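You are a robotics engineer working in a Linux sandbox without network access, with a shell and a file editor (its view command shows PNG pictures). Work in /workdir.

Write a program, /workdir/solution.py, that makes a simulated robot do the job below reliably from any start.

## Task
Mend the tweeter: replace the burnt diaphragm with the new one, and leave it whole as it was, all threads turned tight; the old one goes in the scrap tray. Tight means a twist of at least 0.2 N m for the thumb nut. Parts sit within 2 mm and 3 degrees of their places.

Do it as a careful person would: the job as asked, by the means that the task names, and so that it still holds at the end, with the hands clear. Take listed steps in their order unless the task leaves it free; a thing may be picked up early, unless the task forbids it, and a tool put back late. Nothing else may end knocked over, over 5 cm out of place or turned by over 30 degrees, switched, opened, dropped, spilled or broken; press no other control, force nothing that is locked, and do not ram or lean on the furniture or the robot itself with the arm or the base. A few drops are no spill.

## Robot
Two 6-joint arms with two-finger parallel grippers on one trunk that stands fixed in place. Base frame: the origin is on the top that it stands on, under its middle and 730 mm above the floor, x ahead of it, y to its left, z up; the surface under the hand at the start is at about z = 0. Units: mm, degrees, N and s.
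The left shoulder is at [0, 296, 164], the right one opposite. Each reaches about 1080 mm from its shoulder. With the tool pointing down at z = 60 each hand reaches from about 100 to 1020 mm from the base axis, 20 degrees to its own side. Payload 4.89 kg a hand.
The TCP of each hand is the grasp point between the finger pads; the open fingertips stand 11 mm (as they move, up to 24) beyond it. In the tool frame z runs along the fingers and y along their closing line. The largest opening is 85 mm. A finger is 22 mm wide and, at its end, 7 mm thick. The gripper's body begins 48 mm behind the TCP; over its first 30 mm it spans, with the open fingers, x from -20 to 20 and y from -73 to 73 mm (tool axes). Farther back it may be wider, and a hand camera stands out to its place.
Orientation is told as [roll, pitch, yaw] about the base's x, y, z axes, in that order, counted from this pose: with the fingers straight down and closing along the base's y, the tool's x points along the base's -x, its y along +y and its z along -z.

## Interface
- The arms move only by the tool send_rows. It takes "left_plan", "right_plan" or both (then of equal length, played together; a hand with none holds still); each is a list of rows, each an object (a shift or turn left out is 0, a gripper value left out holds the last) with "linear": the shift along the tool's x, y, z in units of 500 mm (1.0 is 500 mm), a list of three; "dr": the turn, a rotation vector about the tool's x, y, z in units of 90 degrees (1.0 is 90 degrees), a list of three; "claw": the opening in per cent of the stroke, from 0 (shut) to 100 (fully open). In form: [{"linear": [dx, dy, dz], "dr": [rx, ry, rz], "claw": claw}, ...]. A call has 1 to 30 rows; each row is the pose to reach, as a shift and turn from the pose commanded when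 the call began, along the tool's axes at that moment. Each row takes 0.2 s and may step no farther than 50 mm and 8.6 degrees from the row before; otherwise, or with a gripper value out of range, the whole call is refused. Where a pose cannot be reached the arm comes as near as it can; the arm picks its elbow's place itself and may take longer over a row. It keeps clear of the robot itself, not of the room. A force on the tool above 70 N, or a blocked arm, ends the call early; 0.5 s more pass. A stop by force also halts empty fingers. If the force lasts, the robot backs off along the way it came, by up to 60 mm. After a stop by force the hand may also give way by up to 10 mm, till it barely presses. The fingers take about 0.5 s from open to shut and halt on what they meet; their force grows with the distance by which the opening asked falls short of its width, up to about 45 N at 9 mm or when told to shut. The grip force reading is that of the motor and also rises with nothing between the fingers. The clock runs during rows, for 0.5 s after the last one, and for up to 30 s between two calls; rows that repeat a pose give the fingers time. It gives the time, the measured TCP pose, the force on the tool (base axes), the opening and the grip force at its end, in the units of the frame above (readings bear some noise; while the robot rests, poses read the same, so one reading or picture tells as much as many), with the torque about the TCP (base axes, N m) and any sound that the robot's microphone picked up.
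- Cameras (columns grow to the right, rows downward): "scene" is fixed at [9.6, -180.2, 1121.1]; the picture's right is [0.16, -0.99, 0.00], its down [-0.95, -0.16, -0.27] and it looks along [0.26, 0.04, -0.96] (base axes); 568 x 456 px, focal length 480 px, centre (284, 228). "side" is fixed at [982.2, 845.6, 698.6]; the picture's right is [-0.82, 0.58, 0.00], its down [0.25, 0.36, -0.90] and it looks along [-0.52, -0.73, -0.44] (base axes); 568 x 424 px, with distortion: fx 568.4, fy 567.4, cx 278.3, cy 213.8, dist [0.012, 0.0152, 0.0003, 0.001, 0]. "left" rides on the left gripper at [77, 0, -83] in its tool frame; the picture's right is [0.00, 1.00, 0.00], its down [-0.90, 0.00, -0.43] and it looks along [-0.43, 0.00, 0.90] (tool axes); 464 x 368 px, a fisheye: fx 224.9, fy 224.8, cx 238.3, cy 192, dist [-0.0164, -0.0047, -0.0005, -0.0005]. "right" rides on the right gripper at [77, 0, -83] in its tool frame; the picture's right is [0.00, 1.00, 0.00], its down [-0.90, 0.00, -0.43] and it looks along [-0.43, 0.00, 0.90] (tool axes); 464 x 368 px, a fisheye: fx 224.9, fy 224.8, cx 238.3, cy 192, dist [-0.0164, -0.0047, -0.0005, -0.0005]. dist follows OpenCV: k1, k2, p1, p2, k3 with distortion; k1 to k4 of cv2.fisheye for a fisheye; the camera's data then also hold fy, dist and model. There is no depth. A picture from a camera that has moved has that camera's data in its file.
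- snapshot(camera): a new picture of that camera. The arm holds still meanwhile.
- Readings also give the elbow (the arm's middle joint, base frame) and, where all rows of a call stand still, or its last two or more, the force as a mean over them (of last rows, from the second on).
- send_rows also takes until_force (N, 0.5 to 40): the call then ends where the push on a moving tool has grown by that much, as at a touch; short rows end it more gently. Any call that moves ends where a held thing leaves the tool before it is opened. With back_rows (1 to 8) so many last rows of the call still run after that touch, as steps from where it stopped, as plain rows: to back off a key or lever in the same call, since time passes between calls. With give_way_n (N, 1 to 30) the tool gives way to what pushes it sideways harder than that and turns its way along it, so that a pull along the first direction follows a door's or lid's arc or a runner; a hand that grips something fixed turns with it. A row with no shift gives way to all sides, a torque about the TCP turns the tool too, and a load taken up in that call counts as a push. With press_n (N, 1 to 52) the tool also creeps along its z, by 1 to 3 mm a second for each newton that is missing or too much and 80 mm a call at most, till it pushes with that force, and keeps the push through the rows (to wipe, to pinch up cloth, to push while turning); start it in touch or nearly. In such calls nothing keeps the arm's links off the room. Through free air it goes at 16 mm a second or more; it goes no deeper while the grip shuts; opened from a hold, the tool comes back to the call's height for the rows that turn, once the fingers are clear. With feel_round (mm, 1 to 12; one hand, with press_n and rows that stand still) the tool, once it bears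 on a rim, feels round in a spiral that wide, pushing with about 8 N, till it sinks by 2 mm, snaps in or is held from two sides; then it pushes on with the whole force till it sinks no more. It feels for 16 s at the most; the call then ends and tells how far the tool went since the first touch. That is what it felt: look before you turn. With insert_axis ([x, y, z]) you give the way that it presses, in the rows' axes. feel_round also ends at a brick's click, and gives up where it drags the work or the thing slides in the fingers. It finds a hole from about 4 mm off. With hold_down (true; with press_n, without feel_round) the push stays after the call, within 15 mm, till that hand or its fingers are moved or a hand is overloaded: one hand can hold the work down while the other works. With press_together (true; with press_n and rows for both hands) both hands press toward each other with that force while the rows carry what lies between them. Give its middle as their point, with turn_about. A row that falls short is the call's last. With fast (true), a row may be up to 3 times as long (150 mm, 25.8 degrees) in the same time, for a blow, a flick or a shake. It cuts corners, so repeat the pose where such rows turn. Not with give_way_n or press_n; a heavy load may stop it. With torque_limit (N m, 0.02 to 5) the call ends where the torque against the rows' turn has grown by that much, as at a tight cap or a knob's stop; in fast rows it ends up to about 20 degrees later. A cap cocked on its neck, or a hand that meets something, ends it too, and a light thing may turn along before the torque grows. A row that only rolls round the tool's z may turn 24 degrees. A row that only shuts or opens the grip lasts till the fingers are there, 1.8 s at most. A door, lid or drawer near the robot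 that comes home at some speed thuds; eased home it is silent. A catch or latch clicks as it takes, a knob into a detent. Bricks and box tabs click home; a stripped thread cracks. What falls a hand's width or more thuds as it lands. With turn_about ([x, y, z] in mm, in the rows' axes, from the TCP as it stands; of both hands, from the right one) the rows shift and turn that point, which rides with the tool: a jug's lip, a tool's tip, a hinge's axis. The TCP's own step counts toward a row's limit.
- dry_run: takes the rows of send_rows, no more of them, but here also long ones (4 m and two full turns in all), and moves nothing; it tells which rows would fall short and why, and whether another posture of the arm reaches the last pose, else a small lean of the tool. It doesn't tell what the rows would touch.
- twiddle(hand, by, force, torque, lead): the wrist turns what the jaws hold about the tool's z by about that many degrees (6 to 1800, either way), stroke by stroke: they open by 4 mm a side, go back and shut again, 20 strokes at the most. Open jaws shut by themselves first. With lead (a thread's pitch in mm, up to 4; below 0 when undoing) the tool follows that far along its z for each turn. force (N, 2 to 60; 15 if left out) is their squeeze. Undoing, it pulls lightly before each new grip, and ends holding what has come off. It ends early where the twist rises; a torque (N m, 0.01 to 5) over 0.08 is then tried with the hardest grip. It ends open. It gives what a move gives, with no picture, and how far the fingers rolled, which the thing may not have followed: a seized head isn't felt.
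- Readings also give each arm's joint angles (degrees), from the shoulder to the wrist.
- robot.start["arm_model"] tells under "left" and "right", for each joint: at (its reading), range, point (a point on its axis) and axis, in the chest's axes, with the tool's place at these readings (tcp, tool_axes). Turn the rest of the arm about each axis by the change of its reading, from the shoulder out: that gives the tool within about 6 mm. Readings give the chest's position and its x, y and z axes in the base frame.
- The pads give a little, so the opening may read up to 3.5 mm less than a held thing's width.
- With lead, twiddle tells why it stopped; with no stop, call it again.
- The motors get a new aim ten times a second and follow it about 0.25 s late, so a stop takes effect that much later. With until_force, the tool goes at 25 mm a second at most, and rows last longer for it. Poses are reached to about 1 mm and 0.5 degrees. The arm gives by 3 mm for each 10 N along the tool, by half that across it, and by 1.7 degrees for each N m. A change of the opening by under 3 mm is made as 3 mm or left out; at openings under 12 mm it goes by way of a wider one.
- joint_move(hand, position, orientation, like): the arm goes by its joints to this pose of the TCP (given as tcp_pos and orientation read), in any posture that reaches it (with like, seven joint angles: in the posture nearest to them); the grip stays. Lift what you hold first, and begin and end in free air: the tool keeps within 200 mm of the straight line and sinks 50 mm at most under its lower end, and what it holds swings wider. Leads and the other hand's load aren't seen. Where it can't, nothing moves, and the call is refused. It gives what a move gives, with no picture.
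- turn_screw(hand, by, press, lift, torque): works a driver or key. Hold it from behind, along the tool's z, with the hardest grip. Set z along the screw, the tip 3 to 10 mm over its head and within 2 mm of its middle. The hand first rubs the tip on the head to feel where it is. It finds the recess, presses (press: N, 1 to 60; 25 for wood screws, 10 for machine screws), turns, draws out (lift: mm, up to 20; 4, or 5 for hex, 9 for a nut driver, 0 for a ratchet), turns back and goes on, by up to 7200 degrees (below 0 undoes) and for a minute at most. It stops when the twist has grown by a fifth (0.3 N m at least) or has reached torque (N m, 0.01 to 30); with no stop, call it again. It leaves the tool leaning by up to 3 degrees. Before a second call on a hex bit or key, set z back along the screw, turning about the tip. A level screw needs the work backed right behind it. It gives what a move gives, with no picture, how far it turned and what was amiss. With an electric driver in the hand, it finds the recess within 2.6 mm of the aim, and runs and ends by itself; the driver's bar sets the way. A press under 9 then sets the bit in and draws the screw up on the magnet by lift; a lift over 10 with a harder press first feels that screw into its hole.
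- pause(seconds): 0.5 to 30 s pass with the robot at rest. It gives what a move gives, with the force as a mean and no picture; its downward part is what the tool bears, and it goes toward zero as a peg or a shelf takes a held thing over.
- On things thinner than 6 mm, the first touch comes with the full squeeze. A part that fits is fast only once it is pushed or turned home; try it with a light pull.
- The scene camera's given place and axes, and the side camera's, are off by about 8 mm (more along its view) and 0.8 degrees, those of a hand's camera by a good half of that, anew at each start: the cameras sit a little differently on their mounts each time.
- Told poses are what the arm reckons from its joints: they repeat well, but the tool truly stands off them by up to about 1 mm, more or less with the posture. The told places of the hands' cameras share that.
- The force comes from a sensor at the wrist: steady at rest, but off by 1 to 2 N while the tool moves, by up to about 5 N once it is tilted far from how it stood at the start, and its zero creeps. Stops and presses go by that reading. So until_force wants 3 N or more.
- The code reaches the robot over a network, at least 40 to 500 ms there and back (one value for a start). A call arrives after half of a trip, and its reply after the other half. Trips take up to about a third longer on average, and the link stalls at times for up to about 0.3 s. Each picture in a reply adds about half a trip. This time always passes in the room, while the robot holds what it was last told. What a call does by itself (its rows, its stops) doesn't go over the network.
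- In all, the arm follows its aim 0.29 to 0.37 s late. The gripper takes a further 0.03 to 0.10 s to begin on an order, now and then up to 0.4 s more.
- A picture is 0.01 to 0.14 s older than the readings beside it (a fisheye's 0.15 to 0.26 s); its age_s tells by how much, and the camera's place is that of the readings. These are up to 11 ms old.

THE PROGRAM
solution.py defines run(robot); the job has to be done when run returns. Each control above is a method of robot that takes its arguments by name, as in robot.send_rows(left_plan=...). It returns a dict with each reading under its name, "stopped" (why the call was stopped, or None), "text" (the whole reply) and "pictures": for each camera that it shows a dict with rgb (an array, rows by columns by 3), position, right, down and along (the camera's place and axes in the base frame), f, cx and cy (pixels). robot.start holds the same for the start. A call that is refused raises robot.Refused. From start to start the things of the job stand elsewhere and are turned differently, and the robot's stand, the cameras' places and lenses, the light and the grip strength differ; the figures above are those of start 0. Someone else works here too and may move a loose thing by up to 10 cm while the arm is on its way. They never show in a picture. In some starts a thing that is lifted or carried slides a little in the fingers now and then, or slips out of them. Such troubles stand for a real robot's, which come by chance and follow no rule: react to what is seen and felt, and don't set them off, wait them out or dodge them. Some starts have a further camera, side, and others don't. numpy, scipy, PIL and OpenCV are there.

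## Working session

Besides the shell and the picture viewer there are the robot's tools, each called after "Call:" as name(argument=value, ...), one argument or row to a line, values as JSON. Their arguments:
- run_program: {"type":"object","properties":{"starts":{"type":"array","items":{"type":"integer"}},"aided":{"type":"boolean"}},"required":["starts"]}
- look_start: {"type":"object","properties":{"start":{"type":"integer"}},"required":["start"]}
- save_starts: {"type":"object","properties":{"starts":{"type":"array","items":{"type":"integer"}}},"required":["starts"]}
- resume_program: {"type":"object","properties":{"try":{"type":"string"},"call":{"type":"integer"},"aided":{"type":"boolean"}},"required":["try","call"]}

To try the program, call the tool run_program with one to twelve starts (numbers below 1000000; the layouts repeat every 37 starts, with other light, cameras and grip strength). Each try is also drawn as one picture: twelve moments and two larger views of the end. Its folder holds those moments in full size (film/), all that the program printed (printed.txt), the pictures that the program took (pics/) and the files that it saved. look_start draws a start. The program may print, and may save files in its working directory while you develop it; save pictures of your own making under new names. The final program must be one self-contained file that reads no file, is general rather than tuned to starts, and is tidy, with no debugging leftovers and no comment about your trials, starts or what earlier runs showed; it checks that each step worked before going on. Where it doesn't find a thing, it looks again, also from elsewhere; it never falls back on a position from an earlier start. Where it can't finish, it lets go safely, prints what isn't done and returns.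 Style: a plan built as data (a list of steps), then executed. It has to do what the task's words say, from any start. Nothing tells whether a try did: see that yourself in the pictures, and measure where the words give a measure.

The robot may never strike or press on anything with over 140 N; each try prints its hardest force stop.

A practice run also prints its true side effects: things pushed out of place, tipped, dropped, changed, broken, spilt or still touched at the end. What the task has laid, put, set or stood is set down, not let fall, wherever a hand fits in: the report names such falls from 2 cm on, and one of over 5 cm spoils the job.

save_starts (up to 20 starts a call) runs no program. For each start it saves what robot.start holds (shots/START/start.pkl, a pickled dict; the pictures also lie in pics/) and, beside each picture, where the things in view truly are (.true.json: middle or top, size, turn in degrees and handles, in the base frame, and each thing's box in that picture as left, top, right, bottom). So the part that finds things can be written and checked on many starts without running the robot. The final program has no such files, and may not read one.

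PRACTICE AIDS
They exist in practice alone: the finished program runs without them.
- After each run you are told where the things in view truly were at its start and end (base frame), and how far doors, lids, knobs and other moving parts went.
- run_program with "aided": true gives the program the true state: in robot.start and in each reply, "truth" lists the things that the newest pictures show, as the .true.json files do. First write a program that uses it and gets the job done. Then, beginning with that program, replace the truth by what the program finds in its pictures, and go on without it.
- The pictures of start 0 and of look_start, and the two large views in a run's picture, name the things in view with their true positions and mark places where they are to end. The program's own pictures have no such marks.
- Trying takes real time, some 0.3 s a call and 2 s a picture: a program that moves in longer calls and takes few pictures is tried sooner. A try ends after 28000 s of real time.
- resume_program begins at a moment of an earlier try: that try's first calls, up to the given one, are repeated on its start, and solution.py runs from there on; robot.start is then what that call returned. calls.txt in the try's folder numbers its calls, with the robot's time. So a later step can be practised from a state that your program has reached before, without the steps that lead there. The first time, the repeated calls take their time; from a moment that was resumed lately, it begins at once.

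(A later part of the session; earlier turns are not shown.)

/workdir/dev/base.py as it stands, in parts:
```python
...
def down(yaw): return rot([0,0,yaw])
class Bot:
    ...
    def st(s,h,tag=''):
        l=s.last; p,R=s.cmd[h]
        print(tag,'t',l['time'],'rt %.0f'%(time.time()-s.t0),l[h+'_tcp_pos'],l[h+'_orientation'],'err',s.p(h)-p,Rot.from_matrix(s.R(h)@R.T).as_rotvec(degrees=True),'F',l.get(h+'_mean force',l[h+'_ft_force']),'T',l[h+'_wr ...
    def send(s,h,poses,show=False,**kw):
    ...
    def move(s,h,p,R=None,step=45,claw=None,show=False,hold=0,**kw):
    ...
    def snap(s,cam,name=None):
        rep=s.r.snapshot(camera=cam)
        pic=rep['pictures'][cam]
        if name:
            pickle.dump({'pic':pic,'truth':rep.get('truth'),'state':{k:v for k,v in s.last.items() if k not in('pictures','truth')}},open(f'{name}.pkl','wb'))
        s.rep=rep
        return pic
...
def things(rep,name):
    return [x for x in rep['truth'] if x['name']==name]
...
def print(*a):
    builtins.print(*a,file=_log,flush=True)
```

View /workdir/v/a.png

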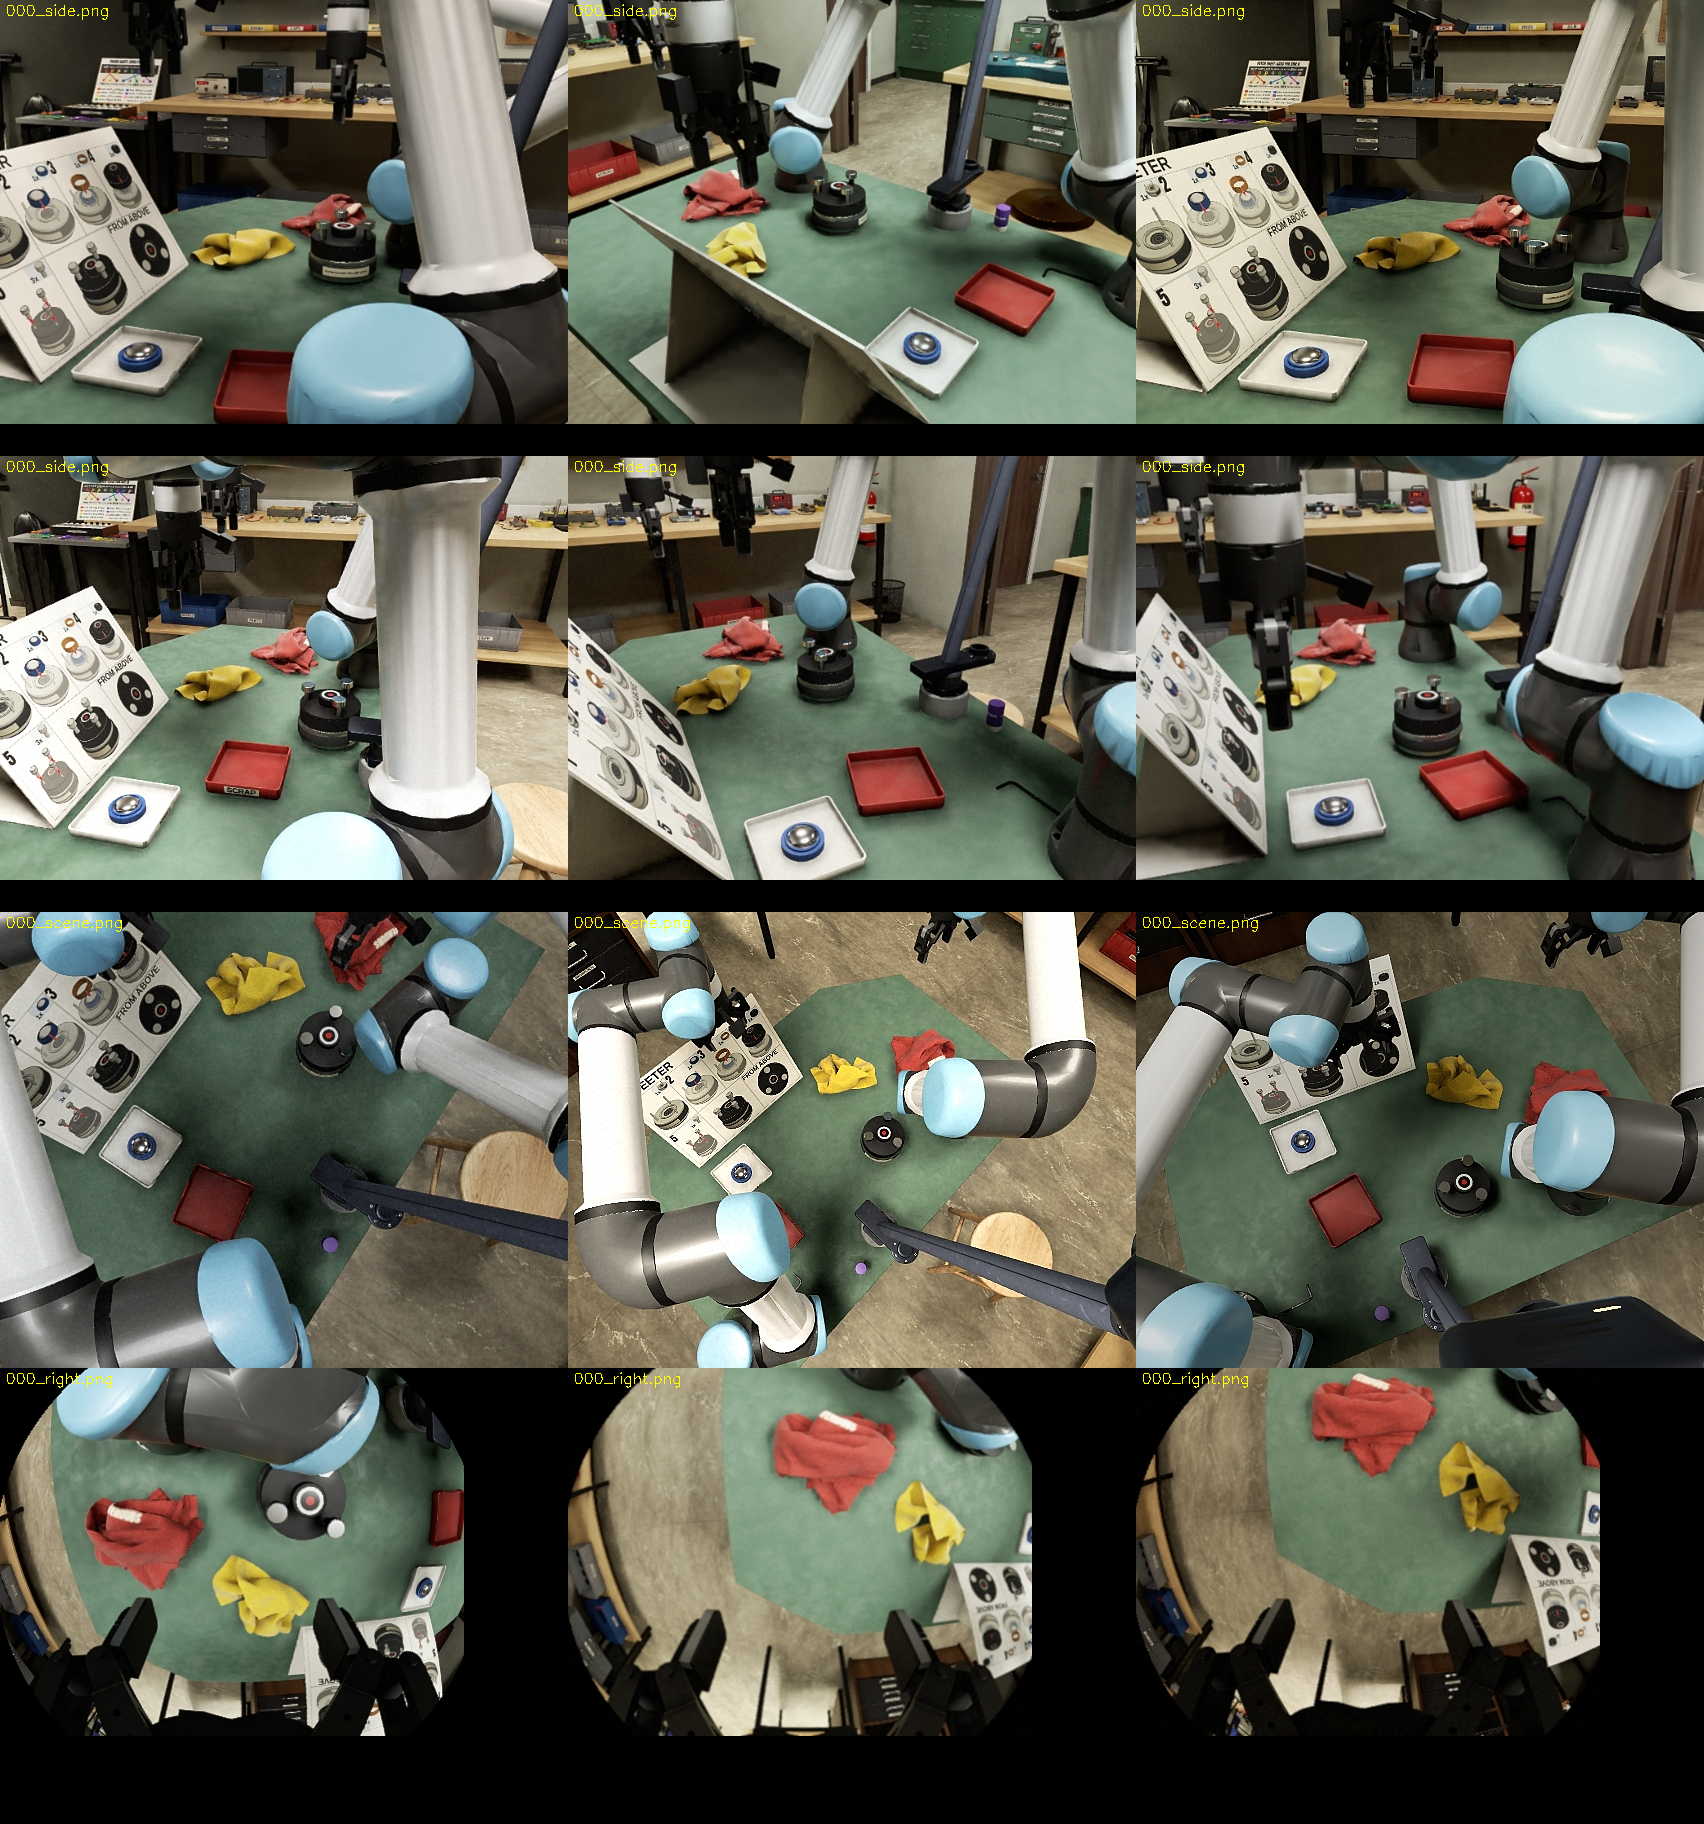

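```bash
cd /workdir; cat > dev/e11.py <<'E'
import re
def dry(b,h,poses):
    p0,Ra=b.cmd[h]; out=[]
    for p,R in poses:
        d=Ra.T@(np.array(p,float)-p0); rv=Rot.from_matrix(Ra.T@R).as_rotvec(degrees=True)
        out.append({'linear':list(map(float,d/500)),'dr':list(map(float,rv/90))})
    return b.r.dry_run(**{h+'_plan':out})['text']
def swing(b,target=-130):
    h='right'; am=b.r.start['arm_model'][h]; c=np.array(am['point'][0][:2])
    p,R=b.cmd[h]; b.move(h,[p[0],p[1],max(p[2],340)])
    p,R=b.cmd[h]; d=target-b.last['right_joint angles'][0]; n=int(np.ceil(abs(d)/4.5)); poses=[]
    r0=np.linalg.norm(p[:2]-c)
    for i in range(1,n+1):
        Q=Rot.from_euler('z',d*i/n,degrees=True).as_matrix()
        q=Q@np.r_[p[:2]-c,0]; poses.append((np.r_[c+q[:2],p[2]],Q@R,None))
    for i in range(0,n,30): b.send(h,poses[i:i+30])
    b.st(h,'swung'); print(b.last['right_joint angles'])
def run(robot):
    b=Bot(robot); h='left'
    T=lambda n:[np.array(t['centre']) for t in things(robot.start,n)]
    p=b.p(h); b.move(h,[p[0],p[1],max(330,p[2])]); b.move(h,[300,0,330],down(0),hold=1); b.snap(h,'survey0')
    allt=robot.start['truth']+b.rep['truth']
    G=lambda n:[t for t in allt if t['name']==n][0]
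    m=G('tweeter magnet'); c=np.array(m['centre'][:2])
    swing(b); b.snap('scene','scene')
    b.move(h,[300,0,330],down(-90),hold=1); b.snap(h,'survey1')
    b.move(h,[*c,250],down(-60),hold=1); b.snap(h,'c0'); b.st(h,'c0')
    for k in range(3):
        a=np.radians(m['yaw']+90+120*k); n=c+46*np.array([np.cos(a),np.sin(a)])
        for sgn in (1,-1):
            ys=[-60+sgn*15*i for i in range(0,13)]
            print('nut',n,sgn,dry(b,h,[([*n,123],down(y)) for y in ys]))
    for y in range(0,-361,-60):
        print('centre',y,dry(b,h,[([*c,200],down(-60)),([*c,200],down((y-60)/2)),([*c,73],down(y))]))
    b.move(h,[*c,150],down(-60),hold=1); b.snap(h,'c1'); b.st(h,'c1')
    for i,y in enumerate((-120,-170)):
        b.move(h,[*c,150],down(y),hold=1); b.snap(h,f'c{2+i}'); b.st(h,'c')
    b.move(h,[*c,150],down(-90))
    for i,(o,z,y) in enumerate((((77,0),150,0),((77,0),250,0),((50,70),180,0),((77,-50),180,0),((20,0),150,0))):
        b.move(h,[*(c+o),z],down(y),hold=1); b.snap(h,f'c{4+i}'); b.st(h,'c')
    d=np.array(G('diaphragm')['centre'][:2])
    b.move(h,[*d,200],down(0),hold=1); b.snap(h,'d0')
    b.move(h,[*(d+[60,0]),110],hold=1); b.snap(h,'d1')
    b.move(h,[*d,70],hold=1); b.snap(h,'d2')
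    b.move(h,[*d,29],hold=1); b.snap(h,'d3'); b.move(h,[*d,200])
    s=np.array(G('scrap tray')['centre'][:2])
    b.move(h,[*(s+[77,0]),200],hold=1); b.snap(h,'s0'); b.st(h,'s0')
    b.move(h,[*s,130],hold=1); b.snap(h,'s1'); b.st(h,'s1')
E
cat dev/base.py dev/e11.py > solution.py
```

```text
(no output)
```

Call:
run_program(
  starts=[19,7,31,32,5,9,17,12,4,16,8,22],
  aided=true,
)

```text
start 19: the program ran to its end; ended at 38 s after 53 calls; force stops 0; side effects: none; picture: runs/013_start19/film.png
truly, at the start (base frame, mm): tweeter magnet middle [195.0, -229.0, 45.0], turned -163.0 degrees; diaphragm middle [398.0, 160.0, 15.0], turned -89.0 degrees; back cover middle [195.0, -229.0, 73.0], turned -163.0 degrees; thumb nut middle [208.0, -273.0, 96.0], turned -163.0 degrees; thumb nut middle [226.0, -196.0, 96.0], turned -163.0 degrees; thumb nut middle [150.0, -219.0, 96.0], turned -163.0 degrees; scrap top [204.0, 175.0, 4.0], turned -78.0 degrees; red band t-shirt middle [268.0, -487.0, 27.0], its own corners (two of the hem, then the upper outer ends) [[188.0, -450.0, 2.0], [296.0, -590.0, 2.0], [317.0, -529.0, 25.0], [260.0, -394.0, 1.0]], the middle of its top edge [347.0, -508.0, 2.0], 21% lying open; tweeter leaflet middle [584.0, 31.0, 133.0], turned -91.0 degrees; duster middle [411.0, -269.0, 17.0], its own corners [[501.0, -216.0, 1.0], [453.0, -267.0, 1.0], [425.0, -354.0, 2.0], [424.0, -280.0, 47.0]], 30% lying open; white spares tray middle [398.0, 160.0, 8.0], turned -89.0 degrees
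truly, at the end (base frame, mm): tweeter magnet middle [197.0, -235.0, 45.0], turned -155.0 degrees; diaphragm middle [398.0, 160.0, 15.0], turned -89.0 degrees; back cover middle [197.0, -235.0, 73.0], turned -155.0 degrees; thumb nut middle [217.0, -277.0, 96.0], turned -128.0 degrees; thumb nut middle [223.0, -197.0, 96.0], turned -155.0 degrees; thumb nut middle [151.0, -231.0, 96.0], turned -155.0 degrees; scrap top [204.0, 175.0, 4.0], turned -78.0 degrees; red band t-shirt middle [268.0, -487.0, 27.0], its own corners (two of the hem, then the upper outer ends) [[188.0, -450.0, 2.0], [296.0, -590.0, 2.0], [317.0, -529.0, 25.0], [260.0, -394.0, 1.0]], the middle of its top edge [347.0, -508.0, 2.0], 21% lying open; scrap tray middle [204.0, 175.0, 12.0], turned -78.0 degrees; hex key middle [65.0, 290.0, 3.0], turned -86.0 degrees; white spares tray middle [398.0, 160.0, 8.0], turned -89.0 degrees

start 7: the program ran to its end; ended at 44 s after 53 calls; force stops 0; side effects: none; picture: runs/013_start7/film.png
truly, at the start (base frame, mm): tweeter magnet middle [167.0, -193.0, 45.0], turned -148.0 degrees; diaphragm middle [395.0, 163.0, 15.0], turned -91.0 degrees; back cover middle [167.0, -193.0, 73.0], turned -148.0 degrees; thumb nut middle [191.0, -232.0, 96.0], turned -148.0 degrees; thumb nut middle [189.0, -152.0, 96.0], turned -148.0 degrees; thumb nut middle [121.0, -194.0, 96.0], turned -148.0 degrees; scrap top [202.0, 216.0, 4.0], turned -93.0 degrees; tweeter leaflet middle [594.0, 30.0, 133.0], turned -90.0 degrees; red band t-shirt middle [268.0, -488.0, 27.0], its own corners (two of the hem, then the upper outer ends) [[188.0, -450.0, 2.0], [296.0, -590.0, 2.0], [317.0, -529.0, 25.0], [260.0, -394.0, 1.0]], the middle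 of its top edge [347.0, -509.0, 2.0], 21% lying open; duster middle [411.0, -269.0, 17.0], its own corners [[500.0, -216.0, 1.0], [453.0, -267.0, 1.0], [425.0, -354.0, 2.0], [423.0, -280.0, 47.0]], 30% lying open; white spares tray middle [395.0, 163.0, 8.0], turned -91.0 degrees
truly, at the end (base frame, mm): tweeter magnet middle [167.0, -193.0, 45.0], turned -148.0 degrees; diaphragm middle [395.0, 163.0, 15.0], turned -91.0 degrees; back cover middle [167.0, -193.0, 73.0], turned -148.0 degrees; thumb nut middle [191.0, -232.0, 96.0], turned -148.0 degrees; thumb nut middle [189.0, -152.0, 96.0], turned -148.0 degrees; thumb nut middle [121.0, -194.0, 96.0], turned -148.0 degrees; scrap top [202.0, 216.0, 4.0], turned -93.0 degrees; scrap tray middle [202.0, 216.0, 12.0], turned -93.0 degrees; hex key middle [65.0, 290.0, 3.0], turned -86.0 degrees; white spares tray middle [395.0, 163.0, 8.0], turned -91.0 degrees; string wax stick middle [-35.0, 110.0, 28.0], turned 163.0 degrees; tweeter leaflet middle [594.0, 30.0, 133.0], turned -90.0 degrees

start 31: the program ran to its end; ended at 43 s after 53 calls; force stops 0; side effects: none; picture: runs/013_start31/film.png
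truly, at the start (base frame, mm): tweeter magnet middle [147.0, -154.0, 45.0], turned -123.0 degrees; diaphragm middle [410.0, 153.0, 15.0], turned -86.0 degrees; back cover middle [147.0, -154.0, 73.0], turned -123.0 degrees; thumb nut middle [186.0, -179.0, 96.0], turned -123.0 degrees; thumb nut middle [150.0, -108.0, 96.0], turned -123.0 degrees; thumb nut middle [106.0, -175.0, 96.0], turned -123.0 degrees; scrap top [208.0, 113.0, 4.0], turned -81.0 degrees; tweeter leaflet middle [594.0, 30.0, 133.0], turned -90.0 degrees; red band t-shirt middle [268.0, -488.0, 27.0], its own corners (two of the hem, then the upper outer ends) [[188.0, -450.0, 2.0], [296.0, -590.0, 2.0], [317.0, -529.0, 25.0], [260.0, -394.0, 1.0]], the middle of its top edge [347.0, -509.0, 2.0], 21% lying open; white spares tray middle [410.0, 153.0, 8.0], turned -86.0 degrees; duster middle [411.0, -269.0, 17.0], its own corners [[500.0, -216.0, 1.0], [453.0, -267.0, 1.0], [425.0, -354.0, 2.0], [423.0, -280.0, 47.0]], 30% lying open; scrap tray middle [208.0, 113.0, 12.0], turned -81.0 degrees
truly, at the end (base frame, mm): tweeter magnet middle [147.0, -154.0, 45.0], turned -123.0 degrees; diaphragm middle [410.0, 153.0, 15.0], turned -86.0 degrees; back cover middle [147.0, -154.0, 73.0], turned -123.0 degrees; thumb nut middle [186.0, -179.0, 96.0], turned -123.0 degrees; thumb nut middle [150.0, -108.0, 96.0], turned -123.0 degrees; thumb nut middle [106.0, -175.0, 96.0], turned -123.0 degrees; scrap top [208.0, 113.0, 4.0], turned -81.0 degrees; scrap tray middle [208.0, 113.0, 12.0], turned -81.0 degrees; white spares tray middle [410.0, 153.0, 8.0], turned -86.0 degrees; hex key middle [65.0, 290.0, 3.0], turned -86.0 degrees; string wax stick middle [-35.0, 110.0, 28.0], turned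 163.0 degrees; tweeter leaflet middle [594.0, 30.0, 133.0], turned -90.0 degrees; duster middle [411.0, -269.0, 17.0], its own corners [[500.0, -216.0, 1.0], [453.0, -267.0, 1.0], [425.0, -354.0, 2.0], [423.0, -280.0, 47.0]], 30% lying open

start 32: the program ran to its end; ended at 70 s after 53 calls; force stops 0; side effects: none; picture: runs/013_start32/film.png
truly, at the start (base frame, mm): tweeter magnet middle [118.0, -114.0, 45.0], turned -95.0 degrees; diaphragm middle [405.0, 182.0, 15.0], turned -90.0 degrees; back cover middle [118.0, -114.0, 73.0], turned -95.0 degrees; thumb nut middle [163.0, -118.0, 96.0], turned -95.0 degrees; thumb nut middle [98.0, -73.0, 96.0], turned -95.0 degrees; thumb nut middle [91.0, -152.0, 96.0], turned -95.0 degrees; scrap top [241.0, 39.0, 4.0], turned -177.0 degrees; tweeter leaflet middle [594.0, 30.0, 133.0], turned -90.0 degrees; scrap tray middle [241.0, 39.0, 12.0], turned -177.0 degrees; duster middle [411.0, -269.0, 17.0], its own corners [[500.0, -216.0, 1.0], [453.0, -267.0, 1.0], [425.0, -354.0, 2.0], [423.0, -280.0, 47.0]], 30% lying open; red band t-shirt middle [268.0, -488.0, 27.0], its own corners (two of the hem, then the upper outer ends) [[188.0, -450.0, 2.0], [296.0, -590.0, 2.0], [317.0, -529.0, 25.0], [260.0, -394.0, 1.0]], the middle of its top edge [347.0, -509.0, 2.0], 21% lying open; white spares tray middle [405.0, 182.0, 8.0], turned -90.0 degrees
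truly, at the end (base frame, mm): tweeter magnet middle [118.0, -114.0, 45.0], turned -95.0 degrees; diaphragm middle [405.0, 182.0, 15.0], turned -90.0 degrees; back cover middle [118.0, -114.0, 73.0], turned -95.0 degrees; thumb nut middle [163.0, -118.0, 96.0], turned -95.0 degrees; thumb nut middle [98.0, -73.0, 96.0], turned -95.0 degrees; thumb nut middle [91.0, -152.0, 96.0], turned -95.0 degrees; scrap top [241.0, 39.0, 4.0], turned -177.0 degrees; scrap tray middle [241.0, 39.0, 12.0], turned -177.0 degrees; white spares tray middle [405.0, 182.0, 8.0], turned -90.0 degrees; string wax stick middle [-35.0, 110.0, 28.0], turned 163.0 degrees; hex key middle [65.0, 290.0, 3.0], turned -86.0 degrees; tweeter leaflet middle [594.0, 30.0, 133.0], turned -90.0 degrees; duster middle [411.0, -269.0, 17.0], its own corners [[500.0, -216.0, 1.0], [453.0, -267.0, 1.0], [425.0, -354.0, 2.0], [423.0, -280.0, 47.0]], 30% lying open

start 5: the program ran to its end; ended at 55 s after 53 calls; force stops 0; side effects: none; picture: runs/013_start5/film.png
truly, at the start (base frame, mm): tweeter magnet middle [188.0, -170.0, 45.0], turned -35.0 degrees; diaphragm middle [401.0, 215.0, 15.0], turned -93.0 degrees; back cover middle [188.0, -170.0, 73.0], turned -35.0 degrees; thumb nut middle [215.0, -132.0, 96.0], turned -35.0 degrees; thumb nut middle [143.0, -166.0, 96.0], turned -35.0 degrees; thumb nut middle [208.0, -211.0, 96.0], turned -35.0 degrees; scrap top [227.0, 163.0, 4.0], turned -108.0 degrees; red band t-shirt middle [268.0, -488.0, 27.0], its own corners (two of the hem, then the upper outer ends) [[188.0, -450.0, 2.0], [296.0, -590.0, 2.0], [317.0, -529.0, 25.0], [260.0, -394.0, 1.0]], the middle of its top edge [347.0, -509.0, 2.0], 21%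 lying open; tweeter leaflet middle [594.0, 30.0, 133.0], turned -90.0 degrees; duster middle [411.0, -269.0, 17.0], its own corners [[500.0, -216.0, 1.0], [453.0, -267.0, 1.0], [425.0, -354.0, 2.0], [423.0, -280.0, 47.0]], 30% lying open; scrap tray middle [227.0, 163.0, 12.0], turned -108.0 degrees; white spares tray middle [401.0, 215.0, 8.0], turned -93.0 degrees
truly, at the end (base frame, mm): tweeter magnet middle [188.0, -170.0, 45.0], turned -35.0 degrees; diaphragm middle [401.0, 215.0, 15.0], turned -93.0 degrees; back cover middle [188.0, -170.0, 73.0], turned -35.0 degrees; thumb nut middle [215.0, -132.0, 96.0], turned -35.0 degrees; thumb nut middle [143.0, -166.0, 96.0], turned -35.0 degrees; thumb nut middle [208.0, -211.0, 96.0], turned -35.0 degrees; scrap top [227.0, 163.0, 4.0], turned -108.0 degrees; scrap tray middle [227.0, 163.0, 12.0], turned -108.0 degrees; white spares tray middle [401.0, 215.0, 8.0], turned -93.0 degrees; hex key middle [65.0, 290.0, 3.0], turned -86.0 degrees; string wax stick middle [-35.0, 110.0, 28.0], turned 163.0 degrees; tweeter leaflet middle [594.0, 30.0, 133.0], turned -90.0 degrees

start 9: the program ran to its end; ended at 49 s after 54 calls; force stops 0; side effects: none; picture: runs/013_start9/film.png
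truly, at the start (base frame, mm): tweeter magnet middle [147.0, -18.0, 45.0], turned -57.0 degrees; diaphragm middle [397.0, 165.0, 15.0], turned -95.0 degrees; back cover middle [147.0, -18.0, 73.0], turned -57.0 degrees; thumb nut middle [186.0, 7.0, 96.0], turned -57.0 degrees; thumb nut middle [106.0, 3.0, 96.0], turned -57.0 degrees; thumb nut middle [150.0, -64.0, 96.0], turned -57.0 degrees; scrap top [193.0, 206.0, 4.0], turned -102.0 degrees; duster middle [411.0, -269.0, 17.0], its own corners [[500.0, -216.0, 1.0], [453.0, -267.0, 1.0], [425.0, -354.0, 2.0], [423.0, -280.0, 47.0]], 30% lying open; tweeter leaflet middle [594.0, 30.0, 133.0], turned -90.0 degrees; white spares tray middle [397.0, 165.0, 8.0], turned -95.0 degrees
truly, at the end (base frame, mm): tweeter magnet middle [147.0, -18.0, 45.0], turned -57.0 degrees; diaphragm middle [397.0, 165.0, 15.0], turned -95.0 degrees; back cover middle [147.0, -18.0, 73.0], turned -57.0 degrees; thumb nut middle [186.0, 7.0, 96.0], turned -57.0 degrees; thumb nut middle [106.0, 3.0, 96.0], turned -57.0 degrees; thumb nut middle [150.0, -64.0, 96.0], turned -57.0 degrees; scrap top [193.0, 206.0, 4.0], turned -102.0 degrees; scrap tray middle [193.0, 206.0, 12.0], turned -102.0 degrees; hex key middle [65.0, 290.0, 3.0], turned -86.0 degrees; white spares tray middle [397.0, 165.0, 8.0], turned -95.0 degrees; string wax stick middle [-35.0, 110.0, 28.0], turned 163.0 degrees; tweeter leaflet middle [594.0, 30.0, 133.0], turned -90.0 degrees

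start 17: the program ran to its end; ended at 61 s after 53 calls; force stops 0; side effects: none; picture: runs/013_start17/film.png
truly, at the start (base frame, mm): tweeter magnet middle [396.0, -37.0, 45.0], turned -109.0 degrees; diaphragm middle [398.0, 162.0, 15.0], turned -87.0 degrees; back cover middle [396.0, -37.0, 73.0], turned -109.0 degrees; thumb nut middle [440.0, -52.0, 96.0], turned -109.0 degrees; thumb nut middle [387.0, 8.0, 96.0], turned -109.0 degrees; thumb nut middle [361.0, -67.0, 96.0], turned -109.0 degrees; scrap top [206.0, 169.0, 4.0], turned -68.0 degrees; tweeter leaflet middle [590.0, 43.0, 133.0], turned -90.0 degrees; duster middle [411.0, -269.0, 17.0], its own corners [[500.0, -216.0, 1.0], [453.0, -267.0, 1.0], [425.0, -354.0, 2.0], [423.0, -280.0, 47.0]], 30% lying open; white spares tray middle [398.0, 162.0, 8.0], turned -87.0 degrees
truly, at the end (base frame, mm): tweeter magnet middle [396.0, -37.0, 45.0], turned -109.0 degrees; diaphragm middle [398.0, 162.0, 15.0], turned -87.0 degrees; back cover middle [396.0, -37.0, 73.0], turned -109.0 degrees; thumb nut middle [440.0, -52.0, 96.0], turned -109.0 degrees; thumb nut middle [387.0, 8.0, 96.0], turned -109.0 degrees; thumb nut middle [361.0, -67.0, 96.0], turned -109.0 degrees; scrap top [206.0, 169.0, 4.0], turned -68.0 degrees; scrap tray middle [206.0, 169.0, 12.0], turned -68.0 degrees; hex key middle [65.0, 290.0, 3.0], turned -86.0 degrees; white spares tray middle [398.0, 162.0, 8.0], turned -87.0 degrees; string wax stick middle [-35.0, 110.0, 28.0], turned 163.0 degrees; tweeter leaflet middle [590.0, 43.0, 133.0], turned -90.0 degrees

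start 12: the program ran to its end; ended at 51 s after 54 calls; force stops 0; side effects: none; picture: runs/013_start12/film.png
truly, at the start (base frame, mm): tweeter magnet middle [201.0, 25.0, 45.0], turned -92.0 degrees; diaphragm middle [398.0, 192.0, 15.0], turned -91.0 degrees; back cover middle [201.0, 25.0, 73.0], turned -92.0 degrees; thumb nut middle [247.0, 23.0, 96.0], turned -92.0 degrees; thumb nut middle [180.0, 65.0, 96.0], turned -92.0 degrees; thumb nut middle [177.0, -14.0, 96.0], turned -92.0 degrees; scrap top [178.0, 185.0, 4.0], turned -81.0 degrees; tweeter leaflet middle [588.0, 42.0, 133.0], turned -91.0 degrees; white spares tray middle [398.0, 192.0, 8.0], turned -91.0 degrees; duster middle [411.0, -269.0, 17.0], its own corners [[501.0, -216.0, 1.0], [453.0, -267.0, 1.0], [425.0, -354.0, 2.0], [424.0, -280.0, 47.0]], 30% lying open; scrap tray middle [178.0, 185.0, 12.0], turned -81.0 degrees
truly, at the end (base frame, mm): tweeter magnet middle [201.0, 25.0, 45.0], turned -92.0 degrees; diaphragm middle [398.0, 192.0, 15.0], turned -91.0 degrees; back cover middle [201.0, 25.0, 73.0], turned -92.0 degrees; thumb nut middle [247.0, 23.0, 96.0], turned -92.0 degrees; thumb nut middle [180.0, 65.0, 96.0], turned -92.0 degrees; thumb nut middle [177.0, -14.0, 96.0], turned -92.0 degrees; scrap top [178.0, 185.0, 4.0], turned -81.0 degrees; scrap tray middle [178.0, 185.0, 12.0], turned -81.0 degrees; hex key middle [65.0, 290.0, 3.0], turned -86.0 degrees; string wax stick middle [-35.0, 110.0, 28.0], turned 163.0 degrees; white spares tray middle [398.0, 192.0, 8.0], turned -91.0 degrees; tweeter leaflet middle [588.0, 42.0, 133.0], turned -91.0 degrees

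start 4: the program ran to its end; ended at 70 s after 53 calls; force stops 0; side effects: none; picture: runs/013_start4/film.png
truly, at the start (base frame, mm): tweeter magnet middle [136.0, -103.0, 45.0], turned -100.0 degrees; diaphragm middle [393.0, 177.0, 15.0], turned -90.0 degrees; back cover middle [136.0, -103.0, 73.0], turned -100.0 degrees; thumb nut middle [182.0, -111.0, 96.0], turned -100.0 degrees; thumb nut middle [121.0, -60.0, 96.0], turned -100.0 degrees; thumb nut middle [107.0, -138.0, 96.0], turned -100.0 degrees; scrap top [235.0, 225.0, 4.0], turned -102.0 degrees; tweeter leaflet middle [592.0, 30.0, 133.0], turned -90.0 degrees; white spares tray middle [393.0, 177.0, 8.0], turned -90.0 degrees; duster middle [411.0, -269.0, 17.0], its own corners [[500.0, -216.0, 1.0], [453.0, -267.0, 1.0], [425.0, -354.0, 2.0], [423.0, -280.0, 47.0]], 30% lying open; red band t-shirt middle [268.0, -488.0, 27.0], its own corners (two of the hem, then the upper outer ends) [[188.0, -450.0, 2.0], [296.0, -590.0, 2.0], [317.0, -529.0, 25.0], [260.0, -394.0, 1.0]], the middle of its top edge [347.0, -509.0, 2.0], 21% lying open
truly, at the end (base frame, mm): tweeter magnet middle [136.0, -103.0, 45.0], turned -100.0 degrees; diaphragm middle [393.0, 177.0, 15.0], turned -90.0 degrees; back cover middle [136.0, -103.0, 73.0], turned -100.0 degrees; thumb nut middle [182.0, -111.0, 96.0], turned -100.0 degrees; thumb nut middle [121.0, -60.0, 96.0], turned -100.0 degrees; thumb nut middle [107.0, -138.0, 96.0], turned -100.0 degrees; scrap top [235.0, 225.0, 4.0], turned -102.0 degrees; scrap tray middle [235.0, 225.0, 12.0], turned -102.0 degrees; white spares tray middle [393.0, 177.0, 8.0], turned -90.0 degrees; hex key middle [65.0, 290.0, 3.0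], turned -86.0 degrees; string wax stick middle [-35.0, 110.0, 28.0], turned 163.0 degrees; tweeter leaflet middle [592.0, 30.0, 133.0], turned -90.0 degrees

start 16: the program ran to its end; ended at 63 s after 54 calls; force stops 0; side effects: none; picture: runs/013_start16/film.png
truly, at the start (base frame, mm): tweeter magnet middle [160.0, -12.0, 45.0], turned -91.0 degrees; diaphragm middle [401.0, 152.0, 15.0], turned -96.0 degrees; back cover middle [160.0, -12.0, 73.0], turned -91.0 degrees; thumb nut middle [206.0, -13.0, 96.0], turned -91.0 degrees; thumb nut middle [138.0, 28.0, 96.0], turned -91.0 degrees; thumb nut middle [136.0, -51.0, 96.0], turned -91.0 degrees; scrap top [209.0, 209.0, 4.0], turned -79.0 degrees; tweeter leaflet middle [593.0, 34.0, 133.0], turned -91.0 degrees; duster middle [411.0, -269.0, 17.0], its own corners [[501.0, -216.0, 1.0], [453.0, -267.0, 1.0], [425.0, -354.0, 2.0], [424.0, -280.0, 47.0]], 30% lying open; white spares tray middle [401.0, 152.0, 8.0], turned -96.0 degrees
truly, at the end (base frame, mm): tweeter magnet middle [160.0, -12.0, 45.0], turned -91.0 degrees; diaphragm middle [401.0, 152.0, 15.0], turned -96.0 degrees; back cover middle [160.0, -12.0, 73.0], turned -91.0 degrees; thumb nut middle [206.0, -13.0, 96.0], turned -91.0 degrees; thumb nut middle [138.0, 28.0, 96.0], turned -91.0 degrees; thumb nut middle [136.0, -51.0, 96.0], turned -91.0 degrees; scrap top [209.0, 209.0, 4.0], turned -79.0 degrees; scrap tray middle [209.0, 209.0, 12.0], turned -79.0 degrees; hex key middle [65.0, 290.0, 3.0], turned -86.0 degrees; white spares tray middle [401.0, 152.0, 8.0], turned -96.0 degrees; string wax stick middle [-35.0, 110.0, 28.0], turned 163.0 degrees; tweeter leaflet middle [593.0, 34.0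, 133.0], turned -91.0 degrees

start 8: the program ran to its end; ended at 70 s after 53 calls; force stops 0; side effects: none; picture: runs/013_start8/film.png
truly, at the start (base frame, mm): tweeter magnet middle [352.0, -57.0, 45.0], turned -88.0 degrees; diaphragm middle [394.0, 167.0, 15.0], turned -91.0 degrees; back cover middle [352.0, -57.0, 73.0], turned -88.0 degrees; thumb nut middle [398.0, -55.0, 96.0], turned -88.0 degrees; thumb nut middle [327.0, -19.0, 96.0], turned -88.0 degrees; thumb nut middle [331.0, -98.0, 96.0], turned -88.0 degrees; scrap top [205.0, 154.0, 4.0], turned -101.0 degrees; tweeter leaflet middle [587.0, 11.0, 133.0], turned -91.0 degrees; white spares tray middle [394.0, 167.0, 8.0], turned -91.0 degrees; duster middle [411.0, -269.0, 17.0], its own corners [[500.0, -216.0, 1.0], [453.0, -267.0, 1.0], [425.0, -354.0, 2.0], [423.0, -280.0, 47.0]], 30% lying open
truly, at the end (base frame, mm): tweeter magnet middle [352.0, -57.0, 45.0], turned -88.0 degrees; diaphragm middle [394.0, 167.0, 15.0], turned -91.0 degrees; back cover middle [352.0, -57.0, 73.0], turned -88.0 degrees; thumb nut middle [398.0, -55.0, 96.0], turned -88.0 degrees; thumb nut middle [327.0, -19.0, 96.0], turned -88.0 degrees; thumb nut middle [331.0, -98.0, 96.0], turned -88.0 degrees; scrap top [205.0, 154.0, 4.0], turned -101.0 degrees; scrap tray middle [205.0, 154.0, 12.0], turned -101.0 degrees; white spares tray middle [394.0, 167.0, 8.0], turned -91.0 degrees; hex key middle [65.0, 290.0, 3.0], turned -86.0 degrees; string wax stick middle [-35.0, 110.0, 28.0], turned 163.0 degrees; tweeter leaflet middle [587.0, 11.0, 133.0], turned -91.0 degrees

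start 22: the program ran to its end; ended at 52 s after 54 calls; force stops 0; side effects: none; picture: runs/013_start22/film.png
truly, at the start (base frame, mm): tweeter magnet middle [208.0, 9.0, 45.0], turned -96.0 degrees; diaphragm middle [398.0, 154.0, 15.0], turned -91.0 degrees; back cover middle [208.0, 9.0, 73.0], turned -96.0 degrees; thumb nut middle [254.0, 4.0, 96.0], turned -96.0 degrees; thumb nut middle [189.0, 51.0, 96.0], turned -96.0 degrees; thumb nut middle [181.0, -29.0, 96.0], turned -96.0 degrees; scrap top [201.0, 170.0, 4.0], turned -86.0 degrees; tweeter leaflet middle [591.0, 39.0, 133.0], turned -88.0 degrees; duster middle [411.0, -269.0, 17.0], its own corners [[500.0, -216.0, 1.0], [453.0, -267.0, 1.0], [425.0, -354.0, 2.0], [423.0, -280.0, 47.0]], 30% lying open; white spares tray middle [398.0, 154.0, 8.0], turned -91.0 degrees
truly, at the end (base frame, mm): tweeter magnet middle [208.0, 9.0, 45.0], turned -96.0 degrees; diaphragm middle [398.0, 154.0, 15.0], turned -91.0 degrees; back cover middle [208.0, 9.0, 73.0], turned -96.0 degrees; thumb nut middle [254.0, 4.0, 96.0], turned -96.0 degrees; thumb nut middle [189.0, 51.0, 96.0], turned -96.0 degrees; thumb nut middle [181.0, -29.0, 96.0], turned -96.0 degrees; scrap top [201.0, 170.0, 4.0], turned -86.0 degrees; scrap tray middle [201.0, 170.0, 12.0], turned -86.0 degrees; hex key middle [65.0, 290.0, 3.0], turned -86.0 degrees; white spares tray middle [398.0, 154.0, 8.0], turned -91.0 degrees; string wax stick middle [-35.0, 110.0, 28.0], turned 163.0 degrees; tweeter leaflet middle [591.0, 39.0, 133.0], turned -88.0 degrees
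```

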